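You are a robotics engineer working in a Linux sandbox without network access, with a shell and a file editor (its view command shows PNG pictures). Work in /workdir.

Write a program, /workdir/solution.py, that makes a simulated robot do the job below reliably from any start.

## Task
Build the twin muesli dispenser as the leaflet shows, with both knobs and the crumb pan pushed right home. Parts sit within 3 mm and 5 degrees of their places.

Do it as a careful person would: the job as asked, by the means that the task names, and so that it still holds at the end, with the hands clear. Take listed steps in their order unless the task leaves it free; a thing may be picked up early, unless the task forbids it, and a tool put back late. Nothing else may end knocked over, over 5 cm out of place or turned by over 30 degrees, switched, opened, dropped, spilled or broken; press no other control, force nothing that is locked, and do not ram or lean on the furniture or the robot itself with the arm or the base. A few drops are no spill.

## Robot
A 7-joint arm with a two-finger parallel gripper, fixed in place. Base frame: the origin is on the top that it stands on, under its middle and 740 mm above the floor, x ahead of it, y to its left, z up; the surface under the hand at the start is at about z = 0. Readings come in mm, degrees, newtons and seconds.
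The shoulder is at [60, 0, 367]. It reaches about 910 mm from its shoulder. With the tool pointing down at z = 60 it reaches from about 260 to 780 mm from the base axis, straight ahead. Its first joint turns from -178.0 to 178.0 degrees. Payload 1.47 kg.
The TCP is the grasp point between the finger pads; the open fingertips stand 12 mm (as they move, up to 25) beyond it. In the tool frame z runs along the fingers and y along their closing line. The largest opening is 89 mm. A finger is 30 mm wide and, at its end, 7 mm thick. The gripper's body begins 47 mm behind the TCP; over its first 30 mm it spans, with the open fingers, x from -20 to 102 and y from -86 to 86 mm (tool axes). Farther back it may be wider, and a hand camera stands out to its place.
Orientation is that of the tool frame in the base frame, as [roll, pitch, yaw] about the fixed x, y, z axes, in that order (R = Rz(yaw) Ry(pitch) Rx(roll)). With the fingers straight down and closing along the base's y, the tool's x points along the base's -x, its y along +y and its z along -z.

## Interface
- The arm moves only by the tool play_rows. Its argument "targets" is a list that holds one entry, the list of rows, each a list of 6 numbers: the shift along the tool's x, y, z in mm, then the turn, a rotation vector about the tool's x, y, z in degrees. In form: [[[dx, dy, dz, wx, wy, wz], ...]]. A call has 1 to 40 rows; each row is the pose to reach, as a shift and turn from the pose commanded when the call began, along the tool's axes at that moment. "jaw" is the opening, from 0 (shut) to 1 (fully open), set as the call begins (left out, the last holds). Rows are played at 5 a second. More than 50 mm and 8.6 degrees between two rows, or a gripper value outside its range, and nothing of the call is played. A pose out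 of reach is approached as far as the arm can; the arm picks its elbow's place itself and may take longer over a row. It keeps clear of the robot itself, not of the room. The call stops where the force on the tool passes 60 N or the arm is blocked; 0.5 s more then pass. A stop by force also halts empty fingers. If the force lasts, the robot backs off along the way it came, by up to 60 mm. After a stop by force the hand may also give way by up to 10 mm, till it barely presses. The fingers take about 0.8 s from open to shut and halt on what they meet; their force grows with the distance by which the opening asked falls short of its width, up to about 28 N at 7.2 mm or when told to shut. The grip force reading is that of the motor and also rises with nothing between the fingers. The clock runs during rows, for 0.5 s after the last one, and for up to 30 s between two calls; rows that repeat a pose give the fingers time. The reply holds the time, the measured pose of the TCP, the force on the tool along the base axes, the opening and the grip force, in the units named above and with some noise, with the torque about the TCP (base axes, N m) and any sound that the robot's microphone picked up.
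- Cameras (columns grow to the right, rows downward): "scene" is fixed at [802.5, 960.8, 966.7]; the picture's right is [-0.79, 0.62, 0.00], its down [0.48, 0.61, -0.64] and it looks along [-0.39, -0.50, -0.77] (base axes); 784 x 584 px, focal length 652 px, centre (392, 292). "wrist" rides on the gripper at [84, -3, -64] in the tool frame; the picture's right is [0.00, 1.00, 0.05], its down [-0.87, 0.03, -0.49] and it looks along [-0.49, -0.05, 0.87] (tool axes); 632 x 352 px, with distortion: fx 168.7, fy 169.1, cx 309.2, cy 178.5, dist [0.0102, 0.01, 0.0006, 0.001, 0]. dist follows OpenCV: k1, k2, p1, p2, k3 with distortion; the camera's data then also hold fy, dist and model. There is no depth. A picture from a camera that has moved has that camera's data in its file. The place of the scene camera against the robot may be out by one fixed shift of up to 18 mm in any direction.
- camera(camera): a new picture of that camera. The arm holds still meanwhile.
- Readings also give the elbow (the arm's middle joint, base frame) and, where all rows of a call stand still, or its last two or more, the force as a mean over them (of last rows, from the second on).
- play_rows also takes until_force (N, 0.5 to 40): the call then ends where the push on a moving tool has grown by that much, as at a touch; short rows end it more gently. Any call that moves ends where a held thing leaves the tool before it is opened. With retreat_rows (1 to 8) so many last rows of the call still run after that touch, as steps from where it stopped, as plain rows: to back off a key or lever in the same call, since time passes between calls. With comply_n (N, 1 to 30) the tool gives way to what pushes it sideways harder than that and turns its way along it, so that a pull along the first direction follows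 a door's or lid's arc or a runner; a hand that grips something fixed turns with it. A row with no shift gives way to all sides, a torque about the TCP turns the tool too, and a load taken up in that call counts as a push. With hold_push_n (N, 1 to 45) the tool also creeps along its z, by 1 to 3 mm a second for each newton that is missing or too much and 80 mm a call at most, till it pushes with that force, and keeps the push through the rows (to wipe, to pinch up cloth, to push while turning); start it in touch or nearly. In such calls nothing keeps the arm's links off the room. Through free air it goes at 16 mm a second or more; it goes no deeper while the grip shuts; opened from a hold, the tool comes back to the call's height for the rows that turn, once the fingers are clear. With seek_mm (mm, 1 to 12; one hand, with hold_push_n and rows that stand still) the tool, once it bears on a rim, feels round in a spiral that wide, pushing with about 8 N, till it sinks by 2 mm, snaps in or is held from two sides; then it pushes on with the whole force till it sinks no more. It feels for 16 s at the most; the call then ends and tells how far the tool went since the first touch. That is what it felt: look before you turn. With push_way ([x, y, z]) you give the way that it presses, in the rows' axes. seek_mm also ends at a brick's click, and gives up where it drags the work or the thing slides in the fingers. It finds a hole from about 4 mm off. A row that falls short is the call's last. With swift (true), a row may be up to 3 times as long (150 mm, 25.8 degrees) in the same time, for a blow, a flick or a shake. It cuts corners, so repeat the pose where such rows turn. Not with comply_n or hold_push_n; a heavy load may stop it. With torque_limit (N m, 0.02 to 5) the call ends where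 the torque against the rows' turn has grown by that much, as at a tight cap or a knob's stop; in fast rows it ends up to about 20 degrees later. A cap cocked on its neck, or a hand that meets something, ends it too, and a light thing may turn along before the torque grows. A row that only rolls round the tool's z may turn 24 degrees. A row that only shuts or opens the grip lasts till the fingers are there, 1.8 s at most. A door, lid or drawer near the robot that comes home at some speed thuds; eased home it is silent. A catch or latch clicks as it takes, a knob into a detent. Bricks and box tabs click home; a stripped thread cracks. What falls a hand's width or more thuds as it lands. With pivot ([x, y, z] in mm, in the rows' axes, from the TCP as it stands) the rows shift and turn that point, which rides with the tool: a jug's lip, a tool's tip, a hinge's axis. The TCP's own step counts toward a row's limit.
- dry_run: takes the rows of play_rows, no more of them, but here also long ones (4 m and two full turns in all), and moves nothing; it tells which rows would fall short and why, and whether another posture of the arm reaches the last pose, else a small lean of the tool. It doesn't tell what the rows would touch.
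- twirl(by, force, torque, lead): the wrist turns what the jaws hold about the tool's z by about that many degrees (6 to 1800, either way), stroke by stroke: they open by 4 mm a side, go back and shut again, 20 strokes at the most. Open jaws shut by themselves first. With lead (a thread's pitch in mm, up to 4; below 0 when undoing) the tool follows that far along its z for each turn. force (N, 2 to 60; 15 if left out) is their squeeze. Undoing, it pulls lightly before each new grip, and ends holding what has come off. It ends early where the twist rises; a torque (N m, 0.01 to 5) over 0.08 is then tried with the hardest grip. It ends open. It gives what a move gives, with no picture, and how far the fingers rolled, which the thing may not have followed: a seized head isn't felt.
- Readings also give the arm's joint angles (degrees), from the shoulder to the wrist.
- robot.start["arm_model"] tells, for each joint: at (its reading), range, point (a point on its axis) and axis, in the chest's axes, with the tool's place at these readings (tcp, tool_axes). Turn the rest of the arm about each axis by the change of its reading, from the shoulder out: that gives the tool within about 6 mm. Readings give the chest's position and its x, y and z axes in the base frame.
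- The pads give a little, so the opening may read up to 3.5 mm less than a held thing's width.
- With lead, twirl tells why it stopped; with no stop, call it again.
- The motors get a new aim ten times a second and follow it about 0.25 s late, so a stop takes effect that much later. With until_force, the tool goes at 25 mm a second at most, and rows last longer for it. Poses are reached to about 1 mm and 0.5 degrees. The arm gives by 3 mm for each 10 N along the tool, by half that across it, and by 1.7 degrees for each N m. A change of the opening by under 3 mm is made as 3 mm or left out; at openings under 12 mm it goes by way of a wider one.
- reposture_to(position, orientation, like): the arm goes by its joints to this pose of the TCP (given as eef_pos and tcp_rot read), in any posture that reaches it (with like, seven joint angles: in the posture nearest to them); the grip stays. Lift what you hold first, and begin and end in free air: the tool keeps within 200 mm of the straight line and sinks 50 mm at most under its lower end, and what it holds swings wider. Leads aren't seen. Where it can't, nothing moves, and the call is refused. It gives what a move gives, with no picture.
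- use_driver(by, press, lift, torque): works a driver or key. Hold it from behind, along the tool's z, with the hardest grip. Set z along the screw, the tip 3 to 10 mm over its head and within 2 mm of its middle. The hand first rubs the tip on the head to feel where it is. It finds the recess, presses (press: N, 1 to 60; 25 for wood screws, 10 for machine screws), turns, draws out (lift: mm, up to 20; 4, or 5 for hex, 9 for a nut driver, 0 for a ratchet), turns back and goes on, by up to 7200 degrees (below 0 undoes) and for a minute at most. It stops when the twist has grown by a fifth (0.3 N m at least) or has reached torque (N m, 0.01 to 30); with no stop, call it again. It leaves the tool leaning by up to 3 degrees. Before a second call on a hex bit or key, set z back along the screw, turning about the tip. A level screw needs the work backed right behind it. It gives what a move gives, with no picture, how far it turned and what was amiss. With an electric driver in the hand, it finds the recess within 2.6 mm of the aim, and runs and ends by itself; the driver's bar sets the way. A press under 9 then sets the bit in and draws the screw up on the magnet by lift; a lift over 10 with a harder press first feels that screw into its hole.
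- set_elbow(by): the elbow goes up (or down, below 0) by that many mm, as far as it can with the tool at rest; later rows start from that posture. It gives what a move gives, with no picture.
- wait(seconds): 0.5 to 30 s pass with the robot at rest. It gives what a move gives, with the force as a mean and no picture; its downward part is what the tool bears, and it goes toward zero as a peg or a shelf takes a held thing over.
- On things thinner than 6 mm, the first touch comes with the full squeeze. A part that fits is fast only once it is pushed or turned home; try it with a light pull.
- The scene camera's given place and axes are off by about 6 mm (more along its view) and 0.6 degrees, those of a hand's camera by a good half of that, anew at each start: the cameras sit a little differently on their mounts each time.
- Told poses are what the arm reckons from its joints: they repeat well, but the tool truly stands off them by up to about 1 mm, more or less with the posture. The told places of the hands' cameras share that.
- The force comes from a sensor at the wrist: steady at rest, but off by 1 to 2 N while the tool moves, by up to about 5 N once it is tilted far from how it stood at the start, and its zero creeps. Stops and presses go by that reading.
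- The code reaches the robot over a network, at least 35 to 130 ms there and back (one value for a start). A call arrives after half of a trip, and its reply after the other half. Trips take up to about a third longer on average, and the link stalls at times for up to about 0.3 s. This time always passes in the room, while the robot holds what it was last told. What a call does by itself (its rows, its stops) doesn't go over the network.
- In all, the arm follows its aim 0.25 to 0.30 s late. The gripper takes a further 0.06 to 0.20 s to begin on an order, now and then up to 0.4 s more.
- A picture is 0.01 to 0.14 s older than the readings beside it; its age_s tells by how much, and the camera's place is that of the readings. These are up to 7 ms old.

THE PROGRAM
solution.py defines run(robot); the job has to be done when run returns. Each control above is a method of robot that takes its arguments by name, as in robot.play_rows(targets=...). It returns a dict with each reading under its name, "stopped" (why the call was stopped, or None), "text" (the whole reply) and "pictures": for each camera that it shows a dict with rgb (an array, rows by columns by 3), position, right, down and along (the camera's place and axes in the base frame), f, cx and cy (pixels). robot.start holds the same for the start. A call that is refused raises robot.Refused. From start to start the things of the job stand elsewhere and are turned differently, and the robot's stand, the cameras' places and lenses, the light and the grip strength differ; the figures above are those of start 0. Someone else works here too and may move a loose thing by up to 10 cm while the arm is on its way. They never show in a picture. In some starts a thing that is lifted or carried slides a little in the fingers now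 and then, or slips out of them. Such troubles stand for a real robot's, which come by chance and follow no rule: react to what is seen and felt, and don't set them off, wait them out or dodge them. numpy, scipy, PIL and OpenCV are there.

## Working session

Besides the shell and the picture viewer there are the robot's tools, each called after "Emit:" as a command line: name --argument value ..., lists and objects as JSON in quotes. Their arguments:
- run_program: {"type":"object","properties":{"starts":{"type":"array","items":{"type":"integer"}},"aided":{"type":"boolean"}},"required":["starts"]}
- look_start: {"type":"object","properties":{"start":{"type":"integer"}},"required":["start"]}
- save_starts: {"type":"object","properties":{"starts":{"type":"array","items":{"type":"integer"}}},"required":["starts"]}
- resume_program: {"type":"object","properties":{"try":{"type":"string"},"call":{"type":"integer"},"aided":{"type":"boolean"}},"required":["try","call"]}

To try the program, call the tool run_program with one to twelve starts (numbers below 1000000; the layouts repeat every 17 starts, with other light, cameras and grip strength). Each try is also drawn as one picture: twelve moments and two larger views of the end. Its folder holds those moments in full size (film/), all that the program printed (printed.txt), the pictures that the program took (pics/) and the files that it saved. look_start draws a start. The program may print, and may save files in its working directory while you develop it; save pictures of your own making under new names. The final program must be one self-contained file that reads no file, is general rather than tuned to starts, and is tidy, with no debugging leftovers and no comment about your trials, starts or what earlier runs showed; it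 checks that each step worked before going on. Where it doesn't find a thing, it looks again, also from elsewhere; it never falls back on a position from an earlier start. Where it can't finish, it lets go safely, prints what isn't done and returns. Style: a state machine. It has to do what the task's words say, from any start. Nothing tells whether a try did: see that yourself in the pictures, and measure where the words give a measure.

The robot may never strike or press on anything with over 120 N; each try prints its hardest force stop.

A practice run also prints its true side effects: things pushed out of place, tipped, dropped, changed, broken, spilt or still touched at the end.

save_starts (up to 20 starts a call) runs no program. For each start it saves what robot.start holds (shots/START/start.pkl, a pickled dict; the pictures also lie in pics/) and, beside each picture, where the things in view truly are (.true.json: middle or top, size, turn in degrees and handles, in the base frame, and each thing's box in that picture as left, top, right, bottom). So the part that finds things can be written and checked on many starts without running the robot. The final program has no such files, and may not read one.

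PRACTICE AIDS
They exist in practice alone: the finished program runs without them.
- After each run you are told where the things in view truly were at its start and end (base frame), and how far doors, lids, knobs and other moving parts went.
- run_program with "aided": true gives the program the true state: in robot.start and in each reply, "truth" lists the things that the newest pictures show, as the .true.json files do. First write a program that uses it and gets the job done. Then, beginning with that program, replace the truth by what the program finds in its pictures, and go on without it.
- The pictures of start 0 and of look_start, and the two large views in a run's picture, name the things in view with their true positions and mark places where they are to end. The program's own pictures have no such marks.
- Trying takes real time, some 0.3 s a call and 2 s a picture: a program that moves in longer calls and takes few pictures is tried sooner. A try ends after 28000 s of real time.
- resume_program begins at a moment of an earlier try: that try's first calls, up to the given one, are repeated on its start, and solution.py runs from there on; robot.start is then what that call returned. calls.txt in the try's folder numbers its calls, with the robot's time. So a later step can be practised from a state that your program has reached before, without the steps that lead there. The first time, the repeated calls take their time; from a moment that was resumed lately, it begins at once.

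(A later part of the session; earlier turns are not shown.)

```bash
cd /workdir; head -c 29000 src/60_job.py
```

```text
# --------------------------------------------------------------------------
# The job
# --------------------------------------------------------------------------

State = enum.Enum("State", "SURVEY SEARCH CHOOSE APPROACH SLIDE GRASP CARRY LOWER THREAD RELEASE "
                           "STEADY WITHDRAW PUSH CHECK REVISIT RECOVER FINISH DONE")

TOUCH = 2.2  # newtons that tell of a touch
DRAG = 1.0  # a level push of so many newtons may already slide the stand
DROOP = 0.9  # mm by which the tip of a held knob hangs low
GIVE = 0.15  # mm by which the arm gives sideways to each newton
PECKS = (0, 1), (0, -1), (1, 0), (-1, 0), (1, 1), (-1, -1), (1, -1), (-1, 1), (0, 0)  # where a seat is tried
PATIENCE = 10  # troubles with one step before the job is given up


class Job:
    """The state machine.  Each state is a method that returns the next state."""

    def __init__(self, robot):
        self.arm = Arm(robot)
        self.world = World(self.arm.mounts)
        self.strategy = Strategy(self.arm, self.world)
        self.plan = self.part = None
        self.step = None  # None while a part is only moved to a better place
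        self.hold = self.first_hold = None  # the tool's pose on the part while it is held: now, and at first
        self.felt = defaultdict(lambda: np.inf)  # by part: how far short of its place it was felt to stop
        self.views = []  # the pictures since anything was last moved
        self.way_back = []  # poses that lead back to free air, the nearest last
        self.revisits = [step for step in STEPS if step.part.endswith("tag")]  # still to be made
        self.troubles = Counter()  # by the number of parts that were seated
        self.fumbles = self.sweeps = 0  # troubles with the present grip; sweeps of the table

    def run(self):
        state = State.SURVEY
        while state is not State.DONE:
            try:
                state = getattr(self, state.name.lower())()
            except (Stuck, self.arm.robot.Refused) as trouble:
                print(f"{state.name}: {trouble}")
                self.troubles[len(self.world.seated)] += 1
                hopeless = max(self.troubles.values()) > PATIENCE + 3
                state = State.FINISH if hopeless else State.RECOVER

    # ---- what the states share

    @property
    def steps_left(self):
        return [step for step in STEPS if step.label not in self.world.seated]

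    @property
    def goal(self):
        goals = self.world.goals(self.step) if self.step else [self.plan.goal]
        return min(goals, key=lambda goal: apart(goal, self.plan.goal)[1])

    @property
    def target(self):
        """The tool's pose with the held part at its goal."""
        return self.goal @ self.hold

    @property
    def legs(self):
        return self.world.legs(self.step) if self.step else self.plan.put.legs

    @property
    def gripping(self):
        """Whether the opening fits the part, which may at first lie askew between the pads."""
        width, skew = self.plan.grip.width, apart(self.plan.take, self.plan.hold)[1]
        return max(1.2, width - 5) < self.arm.gap < width + 3.5 + 0.7 * skew

    def look(self, *cameras):
        """New pictures, which also tell anew how a held part sits in the hand."""
        if self.hold is None:
            return [self.arm.look(camera) for camera in cameras]
        if not self.gripping:
            raise Stuck(f"the {self.part.name} has slipped")
        self.part.pose = self.arm.pose @ inverse(self.hold)
        views = [self.arm.look(camera) for camera in cameras]
        self.world.follow_held(self.part, self.arm.pose @ inverse(self.first_hold), self.arm.gap, views)
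        self.hold = inverse(self.part.pose) @ self.arm.pose
        return views

    def look_down(self, spot, facing, height=HIGH):
        """A picture from above a spot, or from as near to that as the arm gets."""
        chain, planner = self.arm.chain, self.strategy.planner()
        bearing, radius = chain.bearing(spot), np.clip(length((spot - chain.shoulder)[:2]), 290, 660)
        for nearer, side in itertools.product((0, 60 if radius > 450 else -60), (0, -15, 15)):
            cost, ends = planner.viewpoint(chain.around(bearing, radius - nearer, height)
                                           @ turn(z=facing + side - bearing) @ DOWN)
            if cost < 50 and self.route(ends[0][1]):
                self.travel(*ends[0])
                return self.look("wrist")
        return []

    def look_closely(self, thing):
        """Pictures of a thing from two sides."""
        views = []
        for pose, joints in self.strategy.planner().lookouts(thing, 2, self.arm.joints):
            if self.route(joints):
                self.travel(pose, joints)
                views += self.look("wrist")
        return views + self.look("scene")

    def sweep(self):
        """Pictures of the whole table from both cameras, from other places each time."""
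        world, views = self.world, []
        stagger = (0, 70, -70)[self.sweeps % 3]
        height = max(HIGH, *(thing.world(thing.body.corners)[:, 2].max() + 80 for thing in world.built))
        self.sweeps += 1
        self.arm.open_to(WIDEST)
        for facing, spots in ((90, [(-380, -20), (-200, -20), (0, -20), (200, -20)]),
                              (-90, [(100, 130), (400, -60), (200, -130), (-20, -130), (-230, -130), (-430, -80)])):
            for x, y in spots:
                spot = world.stand.world((x + stagger, y - abs(stagger) / 2, 0))
                views += self.look_down(spot, heading(world.stand.pose) + facing, height)
                views += self.look("scene") if abs(x) >= 400 else []
        return views

    def route(self, joints):
        """The stops on the way to a posture, round everything that is known."""
        planner = self.strategy.planner(None if self.hold is None else self.part)
        return planner.route(self.arm.joints, joints, planner.riders(self.arm.gap, self.part, self.hold))

    def travel(self, pose, joints):
        """Goes to a pose in free air."""
        route = self.route(joints)
        if not route:
            raise Stuck("there is no clear way")
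        self.way_back = []
        for stop in route[:-1]:
            self.arm.swing(stop)
        self.arm.swing(joints, pose)

    def close_in(self, visit, contact):
        """Goes gently from free air to a part.  `contact()` gives the tool's pose there, as of the last moment."""
        arm, self.way_back = self.arm, [visit.empty[0]]
        arm.move(shift(*visit.back) @ visit.contact)
        close = shift(*0.7 * visit.back) @ contact()
        self.way_back.append(arm.aim)
        arm.move(close, 10)
        arm.settle(close)
        arm.move_by(-0.7 * visit.back, 4, until_force=5)

    def creep(self, end, way, free, past):
        """Feels along `way` to `past` mm beyond the place `end`, giving way sideways.

        `free` is the force reading without any touch.  Returns how far short of
        `end` the tool was stopped, or None if nothing stopped it.
        """
        arm, rubs, drags = self.arm, 0, 0
        guided = (end - arm.pose[:3, 3]) @ way - 20
        while True:
            push, short = arm.force - free, (end - arm.pose[:3, 3]) @ way
            against, sideways = -push @ way, push - way * (push @ way)
            sideways *= GIVE * (length(sideways) > 0.8)
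            rubs = rubs + 1 if against > TOUCH else 0
            drags = drags + against if against > DRAG and abs(way[2]) < 0.5 else min(3, drags / 2)
            entering = sideways.any() and short > 3
            if rubs > (2 if entering else 0) or drags > (9 if entering else 3):
                return short
            if short < -past:
                return None
            stride = np.clip(short - 1.5, 1.2, 8 if short < guided else 2.2)
            arm.move_by(sideways + (0 if rubs else 1 if against > DRAG or drags > 0.6 else stride) * way)

    def look_ahead(self):
        """A look at the held part and the stand, which must both still be about where the plan has them."""
        views = self.look("wrist", "scene")
        self.world.follow_stand(views)
        if max(apart(self.target, self.plan.put.contact)) > 9:
            raise Stuck("the stand or the part has shifted")
        return views[0]

    def sits(self, part, step, views):
        """Whether the pictures show the part in its seat.  If it was felt home, they have only to bear that out."""
        part.score = self.world.follow_seated(part, step, views)
        distance, angle = misfit(part, self.world.seat(step))
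        felt_home = self.felt[part] < 2.5 and part.name not in PUSH_POINTS
        return part.score > World.FAINT and distance < (7 if felt_home else 3.5) and angle < 5

    # ---- the states

    def survey(self):
        """Finds the stand, and from it how the hand's camera really sits."""
        arm, world, chain = self.arm, self.world, self.arm.chain
        arm.move_by(max(0, HIGH + 20 - arm.pose[2, 3]) * UP, jaw=1.0)
        scene = arm.look("scene")
        centre = scene.eye - scene.told[:3, 2] * scene.eye[2] / scene.told[2, 2]
        radius, views = length((centre - chain.shoulder)[:2]) + 20, []
        for side in (-15, 10, 40, -45, 70, -75):
            spot = chain.around(chain.bearing(centre) + side, radius, 0)
            views += self.look_down(spot[:3, 3], heading(spot))
            if len(views) > 1 and world.find_stand(views, spot[:3, 3]):
                break
        else:
            return State.FINISH
        spot = world.stand.world((-30, -40, 0))
        for side in (-110, 0, 110):
            views += self.look_down(spot, chain.bearing(spot) + side, world.table + 240)
        self.views = views + self.sweep()
        world.calibrate_wrist([view for view in self.views if view.camera == "wrist"])
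        return State.SEARCH

    def search(self):
        """Finds whatever is missing, with a closer look where the pictures leave a doubt."""
        world = self.world
        views, self.views = self.views or self.sweep(), []
        found = world.find_missing(views)
        world.footprints += [thing.world(thing.body.corners) for thing in found if thing.score > World.SURE]
        for thing in found:
            if thing.score < World.SURE:
                closer = self.look_closely(thing)
                world.confirm(thing, closer)
                views += closer[:-1]
        world.find_missing(views)
        world.past = world.past or [view.without(world.things) for view in views]
        missing = [name for name in world.missing() if SHAPES[name].grips]
        if self.step in self.steps_left and self.step.part in missing:  # it may have dropped into its seat
            self.part = Thing(self.step.part, world.seat(self.step), world.stand.size)
            if world.find_seated(self.part, self.step, self.look_closely(self.part)):
                return State.CHECK
        if missing and self.troubles[len(world.seated)] < 3:
            raise Stuck(f"not found: {', '.join(missing)}")
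        return State.CHOOSE

    def choose(self):
        """Picks the next part, its grip and its way."""
        if not self.steps_left:
            return State.FINISH
        if self.revisits and self.steps_left[0].part == "hopper":
            return State.REVISIT
        plan, self.step = self.strategy.next_move(self.steps_left)
        if not plan:
            name = self.steps_left[0].part
            if self.troubles[len(self.world.seated)] >= 3:
                return State.FINISH
            for part in self.world.loose(name):  # it may have been misjudged
                self.world.lose(part)
            raise Stuck(f"there is no way to take the {name}")
        self.plan = plan if plan.track else self.strategy.planner(plan.part).lowered(plan)
        self.part, self.fumbles = plan.part, 0
        return State.APPROACH

    def approach(self):
        """Brings the open fingers around the part, looking at it again on the way."""
        arm, world, part, pick = self.arm, self.world, self.part, self.plan.pick

        def contact(views):
            close_up = len(views) == 1  # it shows only a bit of the part, if anything
            if not best_views(part, views, world.things, 1):
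                return part.pose @ self.plan.take
            if world.follow(part, views) < World.SURE:
                world.relocate(part, views + self.look("scene") if close_up else views)
            if part.score < (0.1 if close_up else World.FAINT):
                world.lose(part)
                raise Stuck(f"the {part.name} is gone")
            pose = part.pose @ self.plan.take
            if max(apart(pose, pick.contact)) > 6:
                raise Stuck(f"the {part.name} is not where it was")
            return pose

        self.strategy.shunned.append(pick.contact)
        self.travel(*pick.empty)
        arm.open_to(pick.opening)
        views = self.look("wrist", "scene")
        if world.follow_others(part, views):
            raise Stuck("something has been moved")
        contact(views)
        self.close_in(pick, lambda: contact(self.look("wrist")))
        contact(self.look("wrist"))
        return State.SLIDE if self.plan.track else State.GRASP

    def slide(self):
        """Bears on the part with the open fingertips and slides it along the table."""
        arm, plan = self.arm, self.plan
        if self.creep(arm.pose[:3, 3], -UP, arm.force, 9) is None:
            raise Stuck(f"the fingers did not meet the {self.part.name}")
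        offset = inverse(plan.pick.contact) @ arm.aim
        arm.trace([pose @ offset for pose in plan.track], hold_push_n=7, push_way=(-arm.aim[2, :3]).tolist())
        self.part.pose, self.part.views = plan.goal, []
        return State.WITHDRAW

    def grasp(self):
        """Shuts the fingers and lifts the part clear."""
        arm, plan = self.arm, self.plan
        if plan.grip.shallow:  # feel for the ground first
            arm.open_to(plan.grip.width + 5)
            free = arm.force
            self.creep(arm.pose[:3, 3], -UP, free, 4)
            arm.move_by((0.5 + 2 * GIVE * (arm.force - free)[2]) * UP)
        arm.open_to(0)
        if not self.gripping:
            arm.open_to(plan.pick.opening)
            if self.part.name == "pan":  # then its handle is on the other side
                self.part.pose = self.part.pose @ HALF_TURN
            raise Stuck(f"the fingers did not close on the {self.part.name}")
        # The pads centre and square the part, but leave it as it is in their own plane.
        off = inverse(self.part.pose @ plan.take) @ arm.pose
        self.hold = self.first_hold = plan.hold @ shift(*off[:3, 3] * (1, 0, 1)) @ turn(y=turn_vector(off)[1])
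        self.part.views, self.part.askew, self.way_back = [], False, [plan.pick.loaded[0]]
        self.felt.pop(self.part, None)
        for leg in plan.pick.legs:
            arm.move_by(leg, 6)
        arm.move(plan.pick.loaded[0], 20)
        return State.CARRY

    def carry(self):
        """Takes the part to just outside its seat."""
        arm, step, world = self.arm, self.step, self.world
        self.travel(*self.plan.put.loaded)
        views, self.way_back = [self.look_ahead()], [arm.aim]
        for offset in np.cumsum(self.legs, 0)[::-1]:
            arm.move(shift(*offset) @ self.target, 5, until_force=6)
            self.way_back.append(arm.aim)
        views.append(self.look_ahead())
        if step:
            world.follow_stand(views)
            if step.into in world.seated:
                refit(world.seated[step.into], views, world.things, (0.6, 0.6, 0, 0, 0, 0.6), (4, 3, 2, 1.5))
        return State.THREAD if step and step.part == "knob" else State.LOWER

    def lower(self):
        """Feels the part down to its place.  Where it meets a rim, tries a little to each side."""
        arm, step, depth, target = self.arm, self.step, self.legs[0][2], self.target
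        arm.settle(shift(z=max(depth - 3, 0.5)) @ target)
        free, slack = arm.force, np.clip(0.23 * depth, 5, 8) if step else 10
        for attempt, (x, y) in enumerate(PECKS):
            short = self.creep(target[:3, 3], -UP, free, 9)
            if step and not step.short and attempt % 4 == 0 and (short or 0) > 0.65 * slack and self.gripping:
                arm.seek(-UP, 4 + attempt / 4)
                short = self.creep(target[:3, 3], -UP, free, 9)
            if short is None or not self.gripping:
                break
            if short < slack:
                self.felt[self.part] = short
                arm.move_by(0.5 * UP)
                if step and step.part.endswith("tag"):
                    self.centre(free)
                return State.RELEASE
            arm.move_by(4 * UP)
            arm.settle(shift(*self.world.stand.pose[:3, :3] @ (1.5 * x, -1.5 * y, short + 3)) @ target)
        raise Stuck(f"the {self.part.name} does not go in")

    def thread(self):
        """Feels a knob's shaft into its wheel.  A miss slides the stand, so a look follows each try."""
        arm, world, short = self.arm, self.world, length(self.legs[0]) - 6
        free, rise = arm.force, DROOP + np.clip(self.felt.get(world.seated[self.step.into], 0), -1.5, 2)
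        mouth = 43 * self.part.size
        for attempt, (x, z) in enumerate([(0, 0), *PECKS]):
            way, spread = world.stand.pose[:3, 1], 2.4 if short > mouth else 1.3
            arm.settle(shift(*world.stand.pose[:3, :3] @ (spread * x, -short - 3, spread * z + rise)) @ self.target)
            twistable = np.inf if attempt > 1 or "knob" in world.dropped else mouth
            while 8 < (self.creep(self.target[:3, 3], way, free, 5) or 0) < twistable and self.twist(way, free):
                pass
            arm.move_by(-0.5 * way)
            world.follow_stand(self.look("wrist", "scene"))
            short = self.felt[self.part] = (self.target - arm.pose)[:3, 3] @ way
            if short < 8:
                return State.RELEASE
            arm.move_by(-3.5 * way)
        raise Stuck("the knob does not go in")

    def twist(self, way, free):
        """Rolls a pressed knob to and fro until its flats meet those of the wheel.  Tells whether it went on."""
        def roll(angle):
            axis = shift(*(arm.pose @ inverse(self.hold))[:3, 3])
            arm.move(axis @ turn(*way * angle) @ inverse(axis) @ arm.aim)

        arm, rolled, freed = self.arm, 0, False
        for angle in (8, 16, 24, 32, 16, 0, -8, -16, -24, -32):
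            if not freed:
                roll(angle - rolled)
                rolled, eased = angle, (free - arm.force) @ way < DRAG
                freed = eased and self.creep(arm.pose[:3, 3] + 7 * way, way, free, 0) is None
        roll(-rolled)
        return freed

    def centre(self, free):
        """Feels for both walls of a tag's slot and stops midway, where the tag cannot tip far."""
        arm, back, walls = self.arm, self.world.stand.pose[:3, 1], []
        foot = carry(inverse(arm.pose) @ self.goal, (0, 0, 6))
        arm.inch(0.5 * UP, lambda: (arm.force - free)[2] < 0.8)
        arm.move_by(0.5 * UP)
        for way in (back, -back):
            arm.inch(0.3 * way, lambda: (free - arm.force) @ way > 0.8)
            walls.append(carry(arm.pose, foot) @ back)
        self.walls = walls[:]  # DEV
        for _ in range(5):
            off = np.mean(walls) - carry(arm.pose, foot) @ back
            if abs(off) > 0.2:  # the joints stick in a move this small, so it is made with a hop
                target = shift(*off * back) @ arm.aim
                arm.trace([shift(z=height) @ target for height in (1.5, 1.5, 0)])
                self.walls.append(carry(arm.pose, foot) @ back)  # DEV

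    def release(self):
        """Opens the fingers."""
        self.part.pose, self.hold = self.arm.pose @ inverse(self.hold), None
        self.arm.open_to(self.plan.put.opening)
        return State.STEADY if self.step and self.step.part.endswith("tag") else State.WITHDRAW

    def steady(self):
        """With the open fingers around a tag in its slot, sets it upright again if it has tipped."""
        arm = self.arm
        for limit in (2.4, 2.4, 2.7, 3, 3.5):
            if abs(self.world.sway(self.part, self.step, *self.look("wrist"))) < limit:
                break
            free = arm.force
            arm.open_to(0)
            with contextlib.suppress(Stuck):
                self.centre(free)
            arm.open_to(self.plan.put.opening)
        return State.WITHDRAW

    def withdraw(self):
        """Draws the open fingers away."""
        arm, put, step = self.arm, self.plan.put, self.step
        self.way_back = [put.empty[0]]
        arm.move_by(put.back, 10)
        self.views = self.look("wrist")
        arm.move(put.empty[0])
        if step and step.part in PUSH_POINTS and (step.short or self.felt[self.part] > 1.5):
            return State.PUSH
        return State.CHECK

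    def push(self):
        """Pushes the pan or a knob home with the shut fingertips."""
        def home():
            return part.at(world.seat(self.step)).world(PUSH_POINTS[part.name])

        arm, part, world = self.arm, self.part, self.world
        world.follow_stand(self.views)
        way = world.stand.pose[:3, 1]
        stroke = max(1, (home() - part.world(PUSH_POINTS[part.name])) @ way) * way
        push = self.strategy.planner(part).push(home() - stroke, stroke)
        if not push:
            return State.CHECK
        arm.open_to(0)
        self.travel(*push.empty)
        self.way_back = [push.empty[0]]
        arm.move(shift(*push.back) @ push.contact, 15)
        self.way_back.append(arm.aim)
        free, end, before = arm.force, push.contact[:3, 3] + stroke, home()
        for friction in (0, 0.7, 1.4):  # as long as the stand stays put, an early stop is only friction
            short = self.creep(end, way, free - friction * way, 5) or 0
            if short > 3:
                world.follow_stand(self.look("wrist", "scene"))
            if short <= 3 or length(home() - before) > 3:
                break
        part.pose = shift(*-way * max(0, short)) @ world.seat(self.step)
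        arm.move(self.way_back.pop(), 10)
        self.views = self.look("wrist")
        arm.move(push.empty[0])
        return State.CHECK

    def check(self):
        """Makes sure that the part sits right; if it does not, it counts as loose again."""
        world, part, step = self.world, self.part, self.step
        self.views += self.look("wrist", "scene")
        if not step:
            part.pose = self.plan.goal
            if world.follow(part, self.views) < World.SURE:
                world.relocate(part, self.views)
            self.troubles[len(world.seated)] += 0.5
            return State.RECOVER
        world.follow_stand(self.views)
        if self.sits(part, step, self.views) or self.sits(part, step, self.views + self.look_closely(part)):
            part.pose, part.views, world.seated[step.label] = world.seat(step), [], part
            return State.CHOOSE
        return self.mend()

    def revisit(self):
        """Brings the open fingers around a tag again, since fitting the knobs may have shaken it."""
        arm, self.step = self.arm, self.revisits.pop()
        self.part = tag = self.world.seated[self.step.label]
        plan = self.strategy.planner(tag).transfer(tag, [tag.pose], self.world.legs(self.step), [])
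        if not plan:
            return State.CHOOSE
        self.plan = plan
        self.travel(*plan.put.empty)
        arm.open_to(plan.put.opening)
        self.world.follow_stand(self.look("wrist", "scene"))
        if max(apart(tag.pose, plan.goal)) > 4:
            raise Stuck("the stand has shifted")
        self.close_in(plan.put, lambda: tag.pose @ plan.hold)
        return State.STEADY

    def mend(self):
        """The state that sees to a part that does not sit right."""
        world, part = self.world, self.part
        print(f"the {self.step.label} does not sit right")
        self.troubles[len(world.seated)] += 1
        off = (part.middle - part.at(world.seat(self.step)).middle) @ world.stand.pose[:3, :3]
        if part.score < World.FAINT:
            world.lose(part)
        elif part.name in PUSH_POINTS and length(off[::2]) < 4 and self.troubles[len(world.seated)] < 4:
            return State.PUSH
        part.askew = True
        return State.RECOVER

    def recover(self):
        """Backs out into free air, and decides how to go on."""
        arm, world = self.arm, self.world
        weary = self.troubles[len(world.seated)] > PATIENCE
        self.views = []
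        if self.hold is not None:
            with contextlib.suppress(Stuck):  # after a sudden stop the arm may not be at its aim
                arm.open_to(0)
            if not self.gripping:
                if self.way_back and self.step and apart(arm.pose, self.plan.put.contact)[0] < 60:
                    return State.RELEASE
                self.hold = None
                world.lose(self.part)
        while self.way_back:
            arm.move(self.way_back.pop(), 10)
        if self.hold is not None:
            return self.carry_on(weary)
        if weary:
            return State.FINISH
        if not world.scene_known:
            return State.SURVEY
        return State.SEARCH if any(SHAPES[name].grips for name in world.missing()) else State.CHOOSE

    def carry_on(self, weary):
        """Plans anew where the held part goes: to its goal, or else onto the table."""
        self.fumbles += 1
        put = self.strategy.planner(self.part).visit(self.part.at(self.goal), self.hold, self.plan.grip.width, self.legs)
        if put and not weary and self.fumbles % 3:
            self.plan = self.plan._replace(put=put)
        else:
            self.plan, self.step = self.strategy.setting_down(self.plan, self.hold), None
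        return State.CARRY

    def finish(self):
        """Sets down what is still held, takes the hand clear, and tells how far the job got."""
        arm = self.arm
        if self.hold is not None:
            with contextlib.suppress(Stuck):
                arm.move_by((self.world.table - arm.pose[2, 3]) * UP, 5, until_force=4)
            with contextlib.suppress(Stuck):
                arm.open_to(self.plan.pick.opening)
                arm.move_by(-STAND_OFF * arm.pose[:3, 2], 10)
        with contextlib.suppress(Stuck):
            arm.move_by(60 * UP, 5, until_force=8)
        if self.steps_left:
            print("Not fitted:", ", ".join(step.label for step in self.steps_left))
        else:
            print("The dispenser is built.")
        return State.DONE


def run(robot):
    Job(robot).run()
```

```bash
cd /workdir; tail -c +29001 src/60_job.py
```

```text
(no output)
```

```bash
cd /workdir; cat src/37_world.py; cat src/40_arm.py
```

```text
class World:
    """What is known about the table and everything on it."""

    # In the order in which they are sought: the plainest first.
    STOCK = {"chute": 2, "wheel": 2, "lid": 2, "leaflet": 1, "pan": 1, "rest": 2, "holder": 2,
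             "hopper": 2, "knob": 2, "muesli tag": 1, "granola tag": 1}
    SMALL = "tag", "knob"
    SURE, LIKELY, FAINT = 0.5, 0.36, 0.27  # levels of `match`

    def __init__(self, mounts):
        self.mounts, self.stand, self.things = mounts, None, []
        self.seated = {}  # the fitted parts, by the labels of their steps
        self.dropped = set()  # the kinds of which a part has fallen, so that it may lie any way
        self.past = []  # the first pictures of the table, less the things that were on it
        self.footprints = []  # points that are known to be on the table
        self.scene_known = False  # whether the scene camera's mount has been fitted

    @property
    def table(self):
        return self.stand.pose[2, 3] if self.stand else 0.0

    @property
    def built(self):
        return [self.stand, *self.seated.values()]

    def named(self, *names):
        return [thing for thing in self.things if thing.name in names]

    def others(self, thing):
        return [other for other in self.things if other is not thing]

    def loose(self, name):
        return [thing for thing in self.named(name) if thing not in self.seated.values()]

    def seat(self, step):
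        """Where a step's part belongs, going by the part that takes it."""
        for host in STEPS:
            if host.label == step.into and host.label in self.seated:
                return self.seated[host.label].frame(inverse(host.seat) @ step.seat)
        return self.stand.frame(step.seat)

    def goals(self, step):
        """The poses in which the hand may leave a step's part."""
        return [self.seat(step) @ shift(y=-step.short) @ twin for twin in SHAPES[step.part].twins]

    def legs(self, step):
        """The legs of a step in the base frame; without a step, those for setting a part aside."""
        return np.array(step.legs if step else [(0, 0, 25)]) @ self.stand.pose[:3, :3].T * self.stand.size

    def table_spots(self, outline):
        """Places where a thing with this outline would be well on the table."""
        spots = grid(self.stand.pose, 600, 300, 20)
        sides = ConvexHull(np.vstack(self.footprints)[:, :2]).equations
        reach = 0.8 * (outline @ sides[:, :2].T).max(0)
        return spots[(spots[:, :2] @ sides[:, :2].T + sides[:, 2] + reach).max(1) < 0]

    def missing(self):
        return [name for name, count in self.STOCK.items() if len(self.named(name)) < count]

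    def lose(self, part):
        self.things.remove(part)
        self.dropped.add(part.name)

    def find_stand(self, views, near):
        turns, spots = [turn(z=angle) for angle in range(0, 360, 3)], grid(shift(*near), 250, 250, 7)
        stands = [guess for size in (0.94, 0.98, 1.02, 1.06)
                  for guess in guesses(Thing("stand", SAME, size), turns, spots, views, [], 2)]
        for stand in stands:
            refit(stand, views, [], (8, 8, 6, 0, 0, 3, 0.03), (5, 4, 3, 2, 1.5))
        stands = [stand for stand in stands if match(stand, views, []) > self.LIKELY]
        if stands:
            self.stand = max(stands, key=lambda stand: match(stand, views, []))
            self.things = [self.stand]
        return bool(stands)

    def calibrate_wrist(self, views):
        """Fits the stand and the wrist camera's mount to views taken with the hand wide open."""
        fingers, pairs, scores = Shape(finger_solids(round(WIDEST)), 4), [], 0
        offsets = np.vstack([grid(shift(z=z), 8, 8, 1) for z in range(-16, 17)])
        for view in views:
            hand = Thing("fingers", view.robot_parts[0].pose, body=fingers.body)
            hand.shape = fingers
            pairs.append((hand, view))
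            scores += rough_match(hand, hand.pose[None], -offsets @ view.told[:3, :3].T, view)
        mount = self.mounts["wrist"] @ shift(*offsets[scores.argmax()])
        stand, pose, size = self.stand, self.stand.pose, self.stand.size

        def apply(values):
            self.mounts["wrist"] = mount @ nudge(values)
            stand.pose, stand.size = pose @ nudge(values[6:]), size + values[12]

        apply(np.zeros(13))
        refit(stand, views, [], (8, 8, 8, 0, 0, 2, 0.03), (6, 5, 4, 3))
        pose, size = stand.pose, stand.size
        fit_edges(pairs + [(stand, view) for view in views], self.things, apply,
                  (2, 2, 3, 0.4, 0.4, 0.4, 5, 5, 5, 0, 0, 2, 0.03), (3, 3, 2.5, 2, 2, 1.5, 1.2))

    def calibrate_scene(self, views):
        """Fits the scene camera's mount to the things that the wrist camera has placed."""
        def score(mount):
            self.mounts["scene"] = mount
            return sum(rough_match(thing, thing.pose[None], np.zeros((1, 3)), views[-1]).sum()
                       for thing in self.things)

        start = max((shift(*spot) for spot in grid(SAME, 42, 42, 6)), key=score)

        def apply(values):
            self.mounts["scene"] = start @ nudge(values)

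        fit_edges(list(itertools.product(self.things, views)), self.things, apply,
                  (15, 15, 20, 0.8, 0.8, 0.8), (6, 5, 4, 3, 2, 2, 1.5))
        self.scene_known = True

    def areas(self, name, spots):
        """These spots of the table, and the higher ones among them at which such a thing may lie."""
        tops, spots = [], spots[PEDESTAL.body.distance(spots + (0, 0, 85)) > -10]
        for host in self.things if name in self.dropped else self.named("rest") * name.endswith(self.SMALL):
            for middle, half_x, half_y in host.shape.ledges:
                under = (np.abs(host.local(spots) - middle)[:, :2] < (half_x, half_y)).all(1)
                if under.any():
                    tops.append(grid(host.frame(shift(*middle)), half_x + 6, half_y + 7, 3))
                    spots = spots[~under | (middle[2] > 20)]
        if name in self.dropped:
            gaps = np.min([thing.body.distance(thing.local(spots)) for thing in self.things], 0)
            tops.append(spots[gaps < SHAPES[name].body.radius] + (0, 0, 9))
        return [area for area in (spots, *tops) if len(area)]

    def sightings(self, model, rest, spots, views, others, count):
        """Things like the model, lying in one way, where the views suggest them."""
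        turns = resting_turns(model, rest, 440 / (model.body.radius + 10))
        tries = [guess for area in self.areas(model.name, spots)
                 for guess in guesses(model, turns, area, views, others, count)]
        if len(model.shape.twins) == 1:
            tries += [model.at(guess.pose @ HALF_TURN) for guess in tries[:4]]
        if model.name == "hopper" and rest is model.shape.rests[0]:
            tries += [model.at(holder.frame(shift(z=9))) for holder in self.named("holder")
                      if holder.pose[2, 2] > 0 and length(spots - holder.middle).min() < 20]
        shown = [(guess, best_views(guess, views, others, 6)) for guess in tries]
        found = [self.settled(guess, best, others) for guess, best in shown if len(best) > min(2, len(views) / 4)]
        if model.name in self.dropped:
            found = [way for thing in found for way in self.supported(thing, others)]
        return found

    def supported(self, thing, others):
        """What may be true of a level sighting: itself, the same leaning on something, or nothing."""
        bed = self.bedded(thing, others)
        if bed.askew:
            return [self.settled(guess, thing.views, others) for guess in (bed.at(thing.pose), bed)]
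        return [thing] if thing.foot < bed.foot + 2.5 else []

    def bedded(self, thing, others):
        """The thing as it would come to lie on the table and on whatever else is under it."""
        points, middle = thing.world(thinned(thing.shape.skin, 400)), thing.world(thing.shape.core.mean(0))
        levels = np.arange(max(self.table, thing.foot - 30), thing.foot + 32)
        columns, ground = points[:, None] * (1, 1, 0) + np.outer(levels - 1.7, (0, 0, 1)), levels[0]
        for other in others:
            if length(other.middle - middle) < other.body.radius + thing.body.radius + 30:
                inside = other.body.distance(other.local(columns)) < -1.2
                ground = np.maximum(ground, np.where(inside, levels, levels[0]).max(1))
        arms = np.column_stack([np.ones(len(points)), (points - middle)[:, :2]])
        rise, x, y = linprog((1, 0, 0), -arms, points[:, 2] - ground, bounds=[(None, None), *[(-0.7, 0.7)] * 2]).x
        bed = thing.at(shift(*middle + (0, 0, rise)) @ turn(*np.degrees([y, -x])) @ shift(*-middle) @ thing.pose)
        bed.askew = np.hypot(x, y) > 0.03
        return bed

    def settled(self, thing, views, others):
        """The thing, fitted to the views and scored by them."""
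        refit(thing, views, others, (5, 5, 4, 6, 6, 5) if thing.askew else (5, 5, 0.5, 0, 0, 5), (3.5, 2.5, 2, 1.5))
        thing.views, thing.score = views, match(thing, views, others)
        if thing.name == "pan":  # only the handle tells its front from its back
            thing.score += 0.3 * (handle_match(thing, views, others) - 0.3)
        strayed = thing.name.endswith(self.SMALL) and thing.foot < self.table + 3
        if thing.askew or (strayed and thing.name not in self.dropped):
            thing.score *= 0.87  # so many poses offer many chance likenesses
        if thing.name in self.dropped:  # what showed at that place before the fall is something else
            thing.score -= max(0, match(thing, best_views(thing, self.past, others, 4), others) - self.FAINT)
            if thing.name.endswith("tag"):
                thing.score *= 0.6 + 0.4 * ramp(lettering(thing, views, others), -0.12, 0.08)
        return thing

    def quarter_turns(self, tag, others):
        """Sightings like this one, but with each other edge of the tag as its foot."""
        middle = shift(*tag.body.middle)
        return [self.settled(tag.at(tag.frame(middle @ turn(y=angle) @ inverse(middle))), tag.views, others)
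                for angle in (90, 180, 270)]

    def sift(self, found, others, count):
        """The best of the sightings that can all be true."""
        def distinct(things):
            chosen = []
            for thing in sorted(things, key=lambda thing: -thing.score):
                if not any(self.clash(thing, other) for other in [*others, *chosen]):
                    chosen.append(thing)
            return chosen

        best = distinct(found)[:count + 2]
        nearby = [self.settled(thing.at(shift(*turn(z=angle)[:3, 0] * 4) @ thing.pose), thing.views, others)
                  for thing in best for angle in range(0, 360, 72)]
        self.log = [thing.score for thing in distinct(best + nearby)]  # DEV
        return distinct(best + nearby)[:count]

    def find(self, name, views, spots, others, count):
        """Up to so many things of one kind that the views show at these spots."""
        model, found = Thing(name, SAME, self.stand.size), []
        views = [view.without(others) for view in views]
        for rest in model.shape.rests:
            found = self.sift(found + self.sightings(model, rest, spots, views, others, 4 + 3 * count), others, count)
            if sum(thing.score > self.SURE for thing in found) == count and name not in self.dropped:
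                break
        if found and name in self.dropped and name.endswith("tag"):
            found = self.sift(found + self.quarter_turns(found[0], others), others, count)
        for thing in found:
            thing.views = [view.source for view in thing.views]
        return [thing for thing in found if thing.score > self.FAINT]

    def find_missing(self, views):
        """Adds the missing things that the views show, and returns them."""
        known, spots = len(self.things), grid(self.stand.pose @ shift(y=30), 650, 320, 5)
        for name in self.missing():
            usable = [view for view in views if view.camera == "wrist" or self.scene_known]
            if name == "leaflet":
                self.calibrate_scene([view for view in views if view.camera == "scene"])
                self.find_leaflet(views)
            else:
                self.things += self.find(name, usable, spots, self.things, self.STOCK[name] - len(self.named(name)))
        return self.things[known:]

    def find_seated(self, part, step, views):
        """Adds a missing part if the views show it at or near its seat.  Tells whether they do."""
        views = [view.without(self.things) for view in views]
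        self.follow_seated(part, step, views)
        if match(part, views, self.things) > self.LIKELY:
            self.things.append(part)
        return part in self.things

    def confirm(self, thing, views):
        """Keeps a doubtful thing only if closer views show it, and as they show it."""
        self.things.remove(thing)
        found = self.find(thing.name, views + thing.views, self.near(thing, 24, 3), self.things, 1)
        self.things += [thing for thing in found if thing.score > self.LIKELY]

    def near(self, thing, reach, step):
        """Spots of the table around a thing."""
        return grid(shift(*thing.middle[:2], self.table), reach, reach, step)

    def clash(self, thing, other):
        """Whether two things cannot both be where they seem to be."""
        if (thing.shape.hue == "wood") != (other.shape.hue == "wood"):
            return False
        if thing.name in self.dropped and thing.name != other.name:
            return other.body.distance(other.local(thing.world(thing.shape.core))).min() < -3.5
        return (length(thing.middle - other.middle) < 20
                or max(overlap(thing, other), overlap(other, thing)) > 5)

    def find_leaflet(self, views):
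        turns = [turn(z=heading(self.stand.pose) + angle) for angle in np.arange(-6, 7, 1.5)]
        spots = grid(self.stand.pose @ shift(y=250), 600, 200, 7)
        boards = [guess for size in (0.92, 0.95, 0.98, 1.01, 1.04, 1.07)
                  for guess in guesses(Thing("leaflet", SAME, size), turns, spots, views, [], 1)]
        for board in boards:
            refit(board, views, self.things, (8, 8, 0, 0, 0, 2, 0.03), (5, 4, 3, 2, 1.5))
            board.score = match(board, views, self.things)
        boards.sort(key=lambda board: -board.score)
        self.things += [board for board in boards[:1] if board.score > self.LIKELY]

    def follow(self, thing, views):
        """Finds a loose thing anew at about its place.  Tells how well it shows."""
        others = self.others(thing)
        thing.views = views + best_views(thing, thing.views, others, 3)
        refit(thing, thing.views, others, (3, 3, *[2 * thing.askew] * 3, 3), (4, 3, 2, 1.5))
        thing.score = match(thing, views, others, by_colour=False)
        return thing.score

    def relocate(self, thing, views):
        """Moves a thing to a place nearby if the views show it much better there."""
        here = match(thing, views, self.others(thing), by_colour=False)
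        for moved in self.find(thing.name, views, self.near(thing, 112, 4), self.others(thing), 1):
            if moved.score > max(here + 0.1, self.LIKELY) and (here < self.LIKELY or self.clash(moved, thing)):
                thing.pose, thing.views, thing.score = nearest_twin(moved, thing.pose), moved.views, moved.score

    def follow_others(self, part, views):
        """Finds the other loose things that have been moved.  Tells whether there are any."""
        moved = False
        for thing in self.things:
            if thing is not part and thing not in self.built and thing.name != "leaflet":
                points, others, pose = thing.world(thing.shape.core), self.others(thing), thing.pose
                showing = [view for view in views if view.sees(points, others).mean() * view.detail(thing.middle) > 0.35]
                thing.score = max((match(thing, [view], others, by_colour=False) for view in showing), default=1)
                if thing.score < self.FAINT:
                    self.relocate(thing, views)
                    moved |= thing.pose is not pose
        return moved

    def follow_held(self, part, taken, gap, views):
        """Finds out how far the part has slid or swung from the pose `taken`.  Tells how well it shows."""
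        def pinched(guess):
            skin = carry(inverse(tool), guess.world(part.shape.skin))
            return (np.abs(np.abs(skin - (0, 0, fingertip(gap) - 20)) - (0, gap / 2, 0)) < (15, 5, 20)).all(1).any()

        def fitted(pose, play):
            guess = part.at(pose)
            refit(guess, views, others, (play, 0.05, 2 + play, 0.1, 1.5 + play, spin), (4, 3, 2, 1.5), pads)
            change = min(8, *(sum(mismatch(guess, known)) for known in (part.pose, taken)))
            rise = np.clip((guess.middle - part.at(taken).middle)[2] - 1, 0, 4) * (mismatch(guess, taken)[1] < 15)
            doubt = 0.008 * change + 0.02 * rise + 0.01 * play
            guess.score = pinched(guess) * match(guess, views, others, by_colour=False) - doubt
            guess.raw = guess.score + doubt, play  # DEV
            return guess

        def moved(side, slide, swing):
            return pads @ shift(side, 0, slide) @ turn(y=swing) @ inverse(pads) @ taken

        tool, others, spin = views[0].robot_parts[0].pose, self.others(part), 3 if part.name == "lid" else 0.1
        pads = tool @ shift(z=15) @ turn(y=np.degrees(np.arctan2(-tool[2, 0], -tool[2, 2])))
        found, good = [fitted(part.pose, 0.1)], self.LIKELY if part.shape.clear else self.SURE
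        for enough, play, moves in ((1, 0.1, ([0], range(0, 31, 5), (0, -7, 7))),
                                    (good, 3, ((-9, -4, 4, 9), (0, 6, 12), (-6, 6)))):
            if all(guess.score < enough for guess in found):
                found += [fitted(moved(*move), play) for move in itertools.product(*moves)]
        if all(guess.score < self.LIKELY for guess in found):
            views = [view.without(others) for view in views]
            turns = np.array([moved(0, 0, swing) for swing in range(-120, 121, 3)])
            spots = grid(shift(z=20) @ turn(x=90), 60, 60, 3) @ pads[:3, :3].T
            scores = sum(rough_match(part, turns, spots, view) for view in views)
            likeliest = filter(pinched, itertools.islice(peaks(part, turns, spots, scores, 10, 10), 300))
            found += [fitted(guess.pose, 4) for guess in itertools.islice(likeliest, 30)]
        self.found = found  # DEV
        best = max(found, key=lambda guess: guess.score)
        self.seen = best.pose  # DEV
        if best.score > max(0.22, match(part, views, others, by_colour=False)) and max(mismatch(best, part.pose)) > 1.3:
            part.pose = nearest_twin(best, part.pose)
        return best.score

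    def follow_stand(self, views):
        """Finds the stand anew, with all that is fitted to it: it slides easily.

        A held part may block the wrist camera, so only the scene camera can tell that it is elsewhere.
        """
        def fitted(guess):
            riders = [thing.at(guess.pose @ inverse(self.stand.pose) @ thing.pose) for thing in self.built[1:]]
            refit(guess, views, loose + riders, (3, 3, 0, 0, 0, 1.5), (7, 5, 3, 2, 1.5))
            guess.score = max(match(guess, shown, loose + riders) for shown in (views, scenes))
            return guess

        loose = [thing for thing in self.things if thing not in self.built]
        scenes = [view for view in views if view.camera == "scene"]
        stand = fitted(self.stand.at(self.stand.pose))
        if scenes and stand.score < self.SURE:
            turns = [turn(z=heading(stand.pose) + angle) for angle in range(-40, 41, 2)]
            for guess in map(fitted, guesses(stand, turns, self.near(stand, 112, 4), scenes, [], 4)):
                if guess.score > max(stand.score, self.LIKELY) + 0.1:
                    stand = guess
        if stand.score > self.LIKELY:
            slide = stand.pose @ inverse(self.stand.pose)
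            for thing in self.built:
                thing.pose = slide @ thing.pose
        return stand.score

    def sway(self, tag, step, view):
        """By how many degrees a tag leans in its slot, going by a picture of it edge-on."""
        def score(angle):
            poses = [self.seat(step) @ shift(y=side) @ turn(x=angle) for side in np.arange(-2, 2.1, 0.4)]
            return max(match(tag.at(pose), [view], self.others(tag), by_colour=False) for pose in poses)

        angles = np.arange(-8, 9)
        return np.average(angles, weights=np.exp(60 * np.array([score(angle) for angle in angles])))

    def follow_seated(self, part, step, views):
        """Finds how a part sits at or near its seat.  Tells how well it shows."""
        seat, way, others, found = self.seat(step), unit(self.legs(step)[-1]), self.others(part), []
        pivot = shift(*part.at(seat).middle - seat[:3, 3]) @ seat
        poses = [shift(*way * out) @ pivot @ turn(y=tilt) @ inverse(pivot) @ seat
                 for out, tilt in ((0, 0), (5, 0), (11, 0), (20, 0), (6, -15), (6, 15))]
        for guess in map(part.at, [part.pose, *poses]):
            refit(guess, views, others, (2, 2, 2, 2, 2, 2), (4, 3, 2, 1.5))
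            doubt = 0.004 * min(sum(misfit(guess, pose)) for pose in (seat, part.pose))
            found.append((match(guess, views, others, by_colour=False) - doubt, guess))
        score, best = max(found, key=lambda entry: entry[0])
        part.pose, part.views = best.pose, views
        return score
# --------------------------------------------------------------------------
# Moving the arm
# --------------------------------------------------------------------------

class Stuck(Exception):
    """A move that cannot be made, or was cut short."""


def pose_of(reply):
    pose = shift(*reply["eef_pos"])
    pose[:3, :3] = Rotation.from_euler("xyz", reply["tcp_rot"], degrees=True).as_matrix()
    return pose


class Arm:
    """The robot's controls.  `pose` is where the tool is, `aim` where it was told to be."""

    def __init__(self, robot):
        self.robot = robot
        self.take(robot.start, pose_of(robot.start))
        self.chain = Chain(robot.start)
        lens = carry(inverse(self.pose), robot.start["pictures"]["wrist"]["position"])
        self.lens = tuple(lens.round())
        self.mounts = {"wrist": np.eye(4), "scene": np.eye(4)}

    def take(self, reply, aim):
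        """Keeps a call's readings, and raises Stuck if it did not get to its aim."""
        self.pose, self.joints = pose_of(reply), np.array(reply["joint angles"], float)
        self.gap, self.force = reply["finger_gap"], np.array(reply["force"], float)
        self.aim = aim
        if reply["stopped"] or max(apart(aim, self.pose)) > 8:
            if reply["stopped"] or length(self.force) < 12:  # or else the arm only gives
                self.aim = self.pose
            raise Stuck(reply["stopped"] or "the arm fell short")

    def rows(self, poses):
        steps = [inverse(self.aim) @ pose for pose in poses]
        return [[step[:3, 3].tolist() + turn_vector(step).tolist() for step in steps]]

    def trace(self, poses, **options):
        """Goes through the poses, one a row."""
        poses = poses + poses[-1:]
        for first in range(0, len(poses), 40):
            batch = poses[first:first + 40]
            self.take(self.robot.play_rows(targets=self.rows(batch), **options), batch[-1])

    def move(self, target, step=30.0, **options):
        """Goes straight to the target, `step` mm a row."""
        self.trace(between(self.aim, target, step), **options)

    def move_by(self, offset, step=30.0, **options):
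        self.move(shift(*offset) @ self.aim, step, **options)

    def inch(self, offset, arrived):
        """Repeats a tiny step, a limited number of times, until `arrived()` holds."""
        for _ in range(16):
            if not arrived():
                self.move_by(offset)

    def settle(self, target):
        """Goes the last bit to the target, making up for the play in the joints."""
        for _ in range(3):
            if max(apart(target, self.pose)) > 0.35:
                self.move(target @ inverse(self.pose) @ self.aim, 6)

    def swing(self, joints, pose=None):
        """Goes by the joints to a posture, in legs that are short enough to be foreseen."""
        pose = self.chain.place(joints)[0] if pose is None else pose
        stops, last = [(joints, pose)], self.joints
        while stops:
            joints, pose = stops[-1]
            stride = np.abs((joints - last) / (55, 55, 55, 55, 60, 60, 130)).max()
            if stride < 1:
                angles = Rotation.from_matrix(pose[:3, :3]).as_euler("xyz", degrees=True)
                try:
                    self.take(self.robot.reposture_to(position=pose[:3, 3].tolist(),
                                                      orientation=angles.tolist(), like=joints.tolist()), pose)
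                    last = stops.pop()[0]
                    continue
                except self.robot.Refused:
                    if stride < 0.15:
                        self.move(pose)
                        last = stops.pop()[0]
                        continue
            halfway = (joints + last) / 2
            stops.append((halfway, self.chain.place(halfway)[0]))

    def seek(self, way, width):
        """Presses lightly along `way` and feels round, `width` mm wide, until the held part sinks in."""
        reply = self.robot.play_rows(targets=self.rows([self.aim] * 3), hold_push_n=5, seek_mm=width,
                                     push_way=(way @ self.aim[:3, :3]).tolist())
        self.take({**reply, "stopped": None}, pose_of(reply))

    def open_to(self, gap):
        """Sets the opening and waits for the fingers."""
        self.trace([self.aim] * 5, jaw=float(np.clip(gap / WIDEST, 0, 1)))

    def look(self, camera):
        """A new picture, with the parts of the robot that may be in its way."""
        parts = [Thing("hand", self.pose, body=hand_body(round(self.gap))), PEDESTAL]
        limbs = [rod(self.chain.shoulder * (1, 1, 0.4), self.chain.shoulder, 65)]
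        if camera == "scene":
            parts[0].body = hand_body(round(self.gap), self.lens)
            limbs += [rod(*limb) for limb in self.chain.limbs(self.joints)]
        parts.append(Thing("arm", SAME, body=Body(limbs)))
        return View(self.robot.camera(camera=camera)["pictures"][camera], camera, self.mounts, parts)
```

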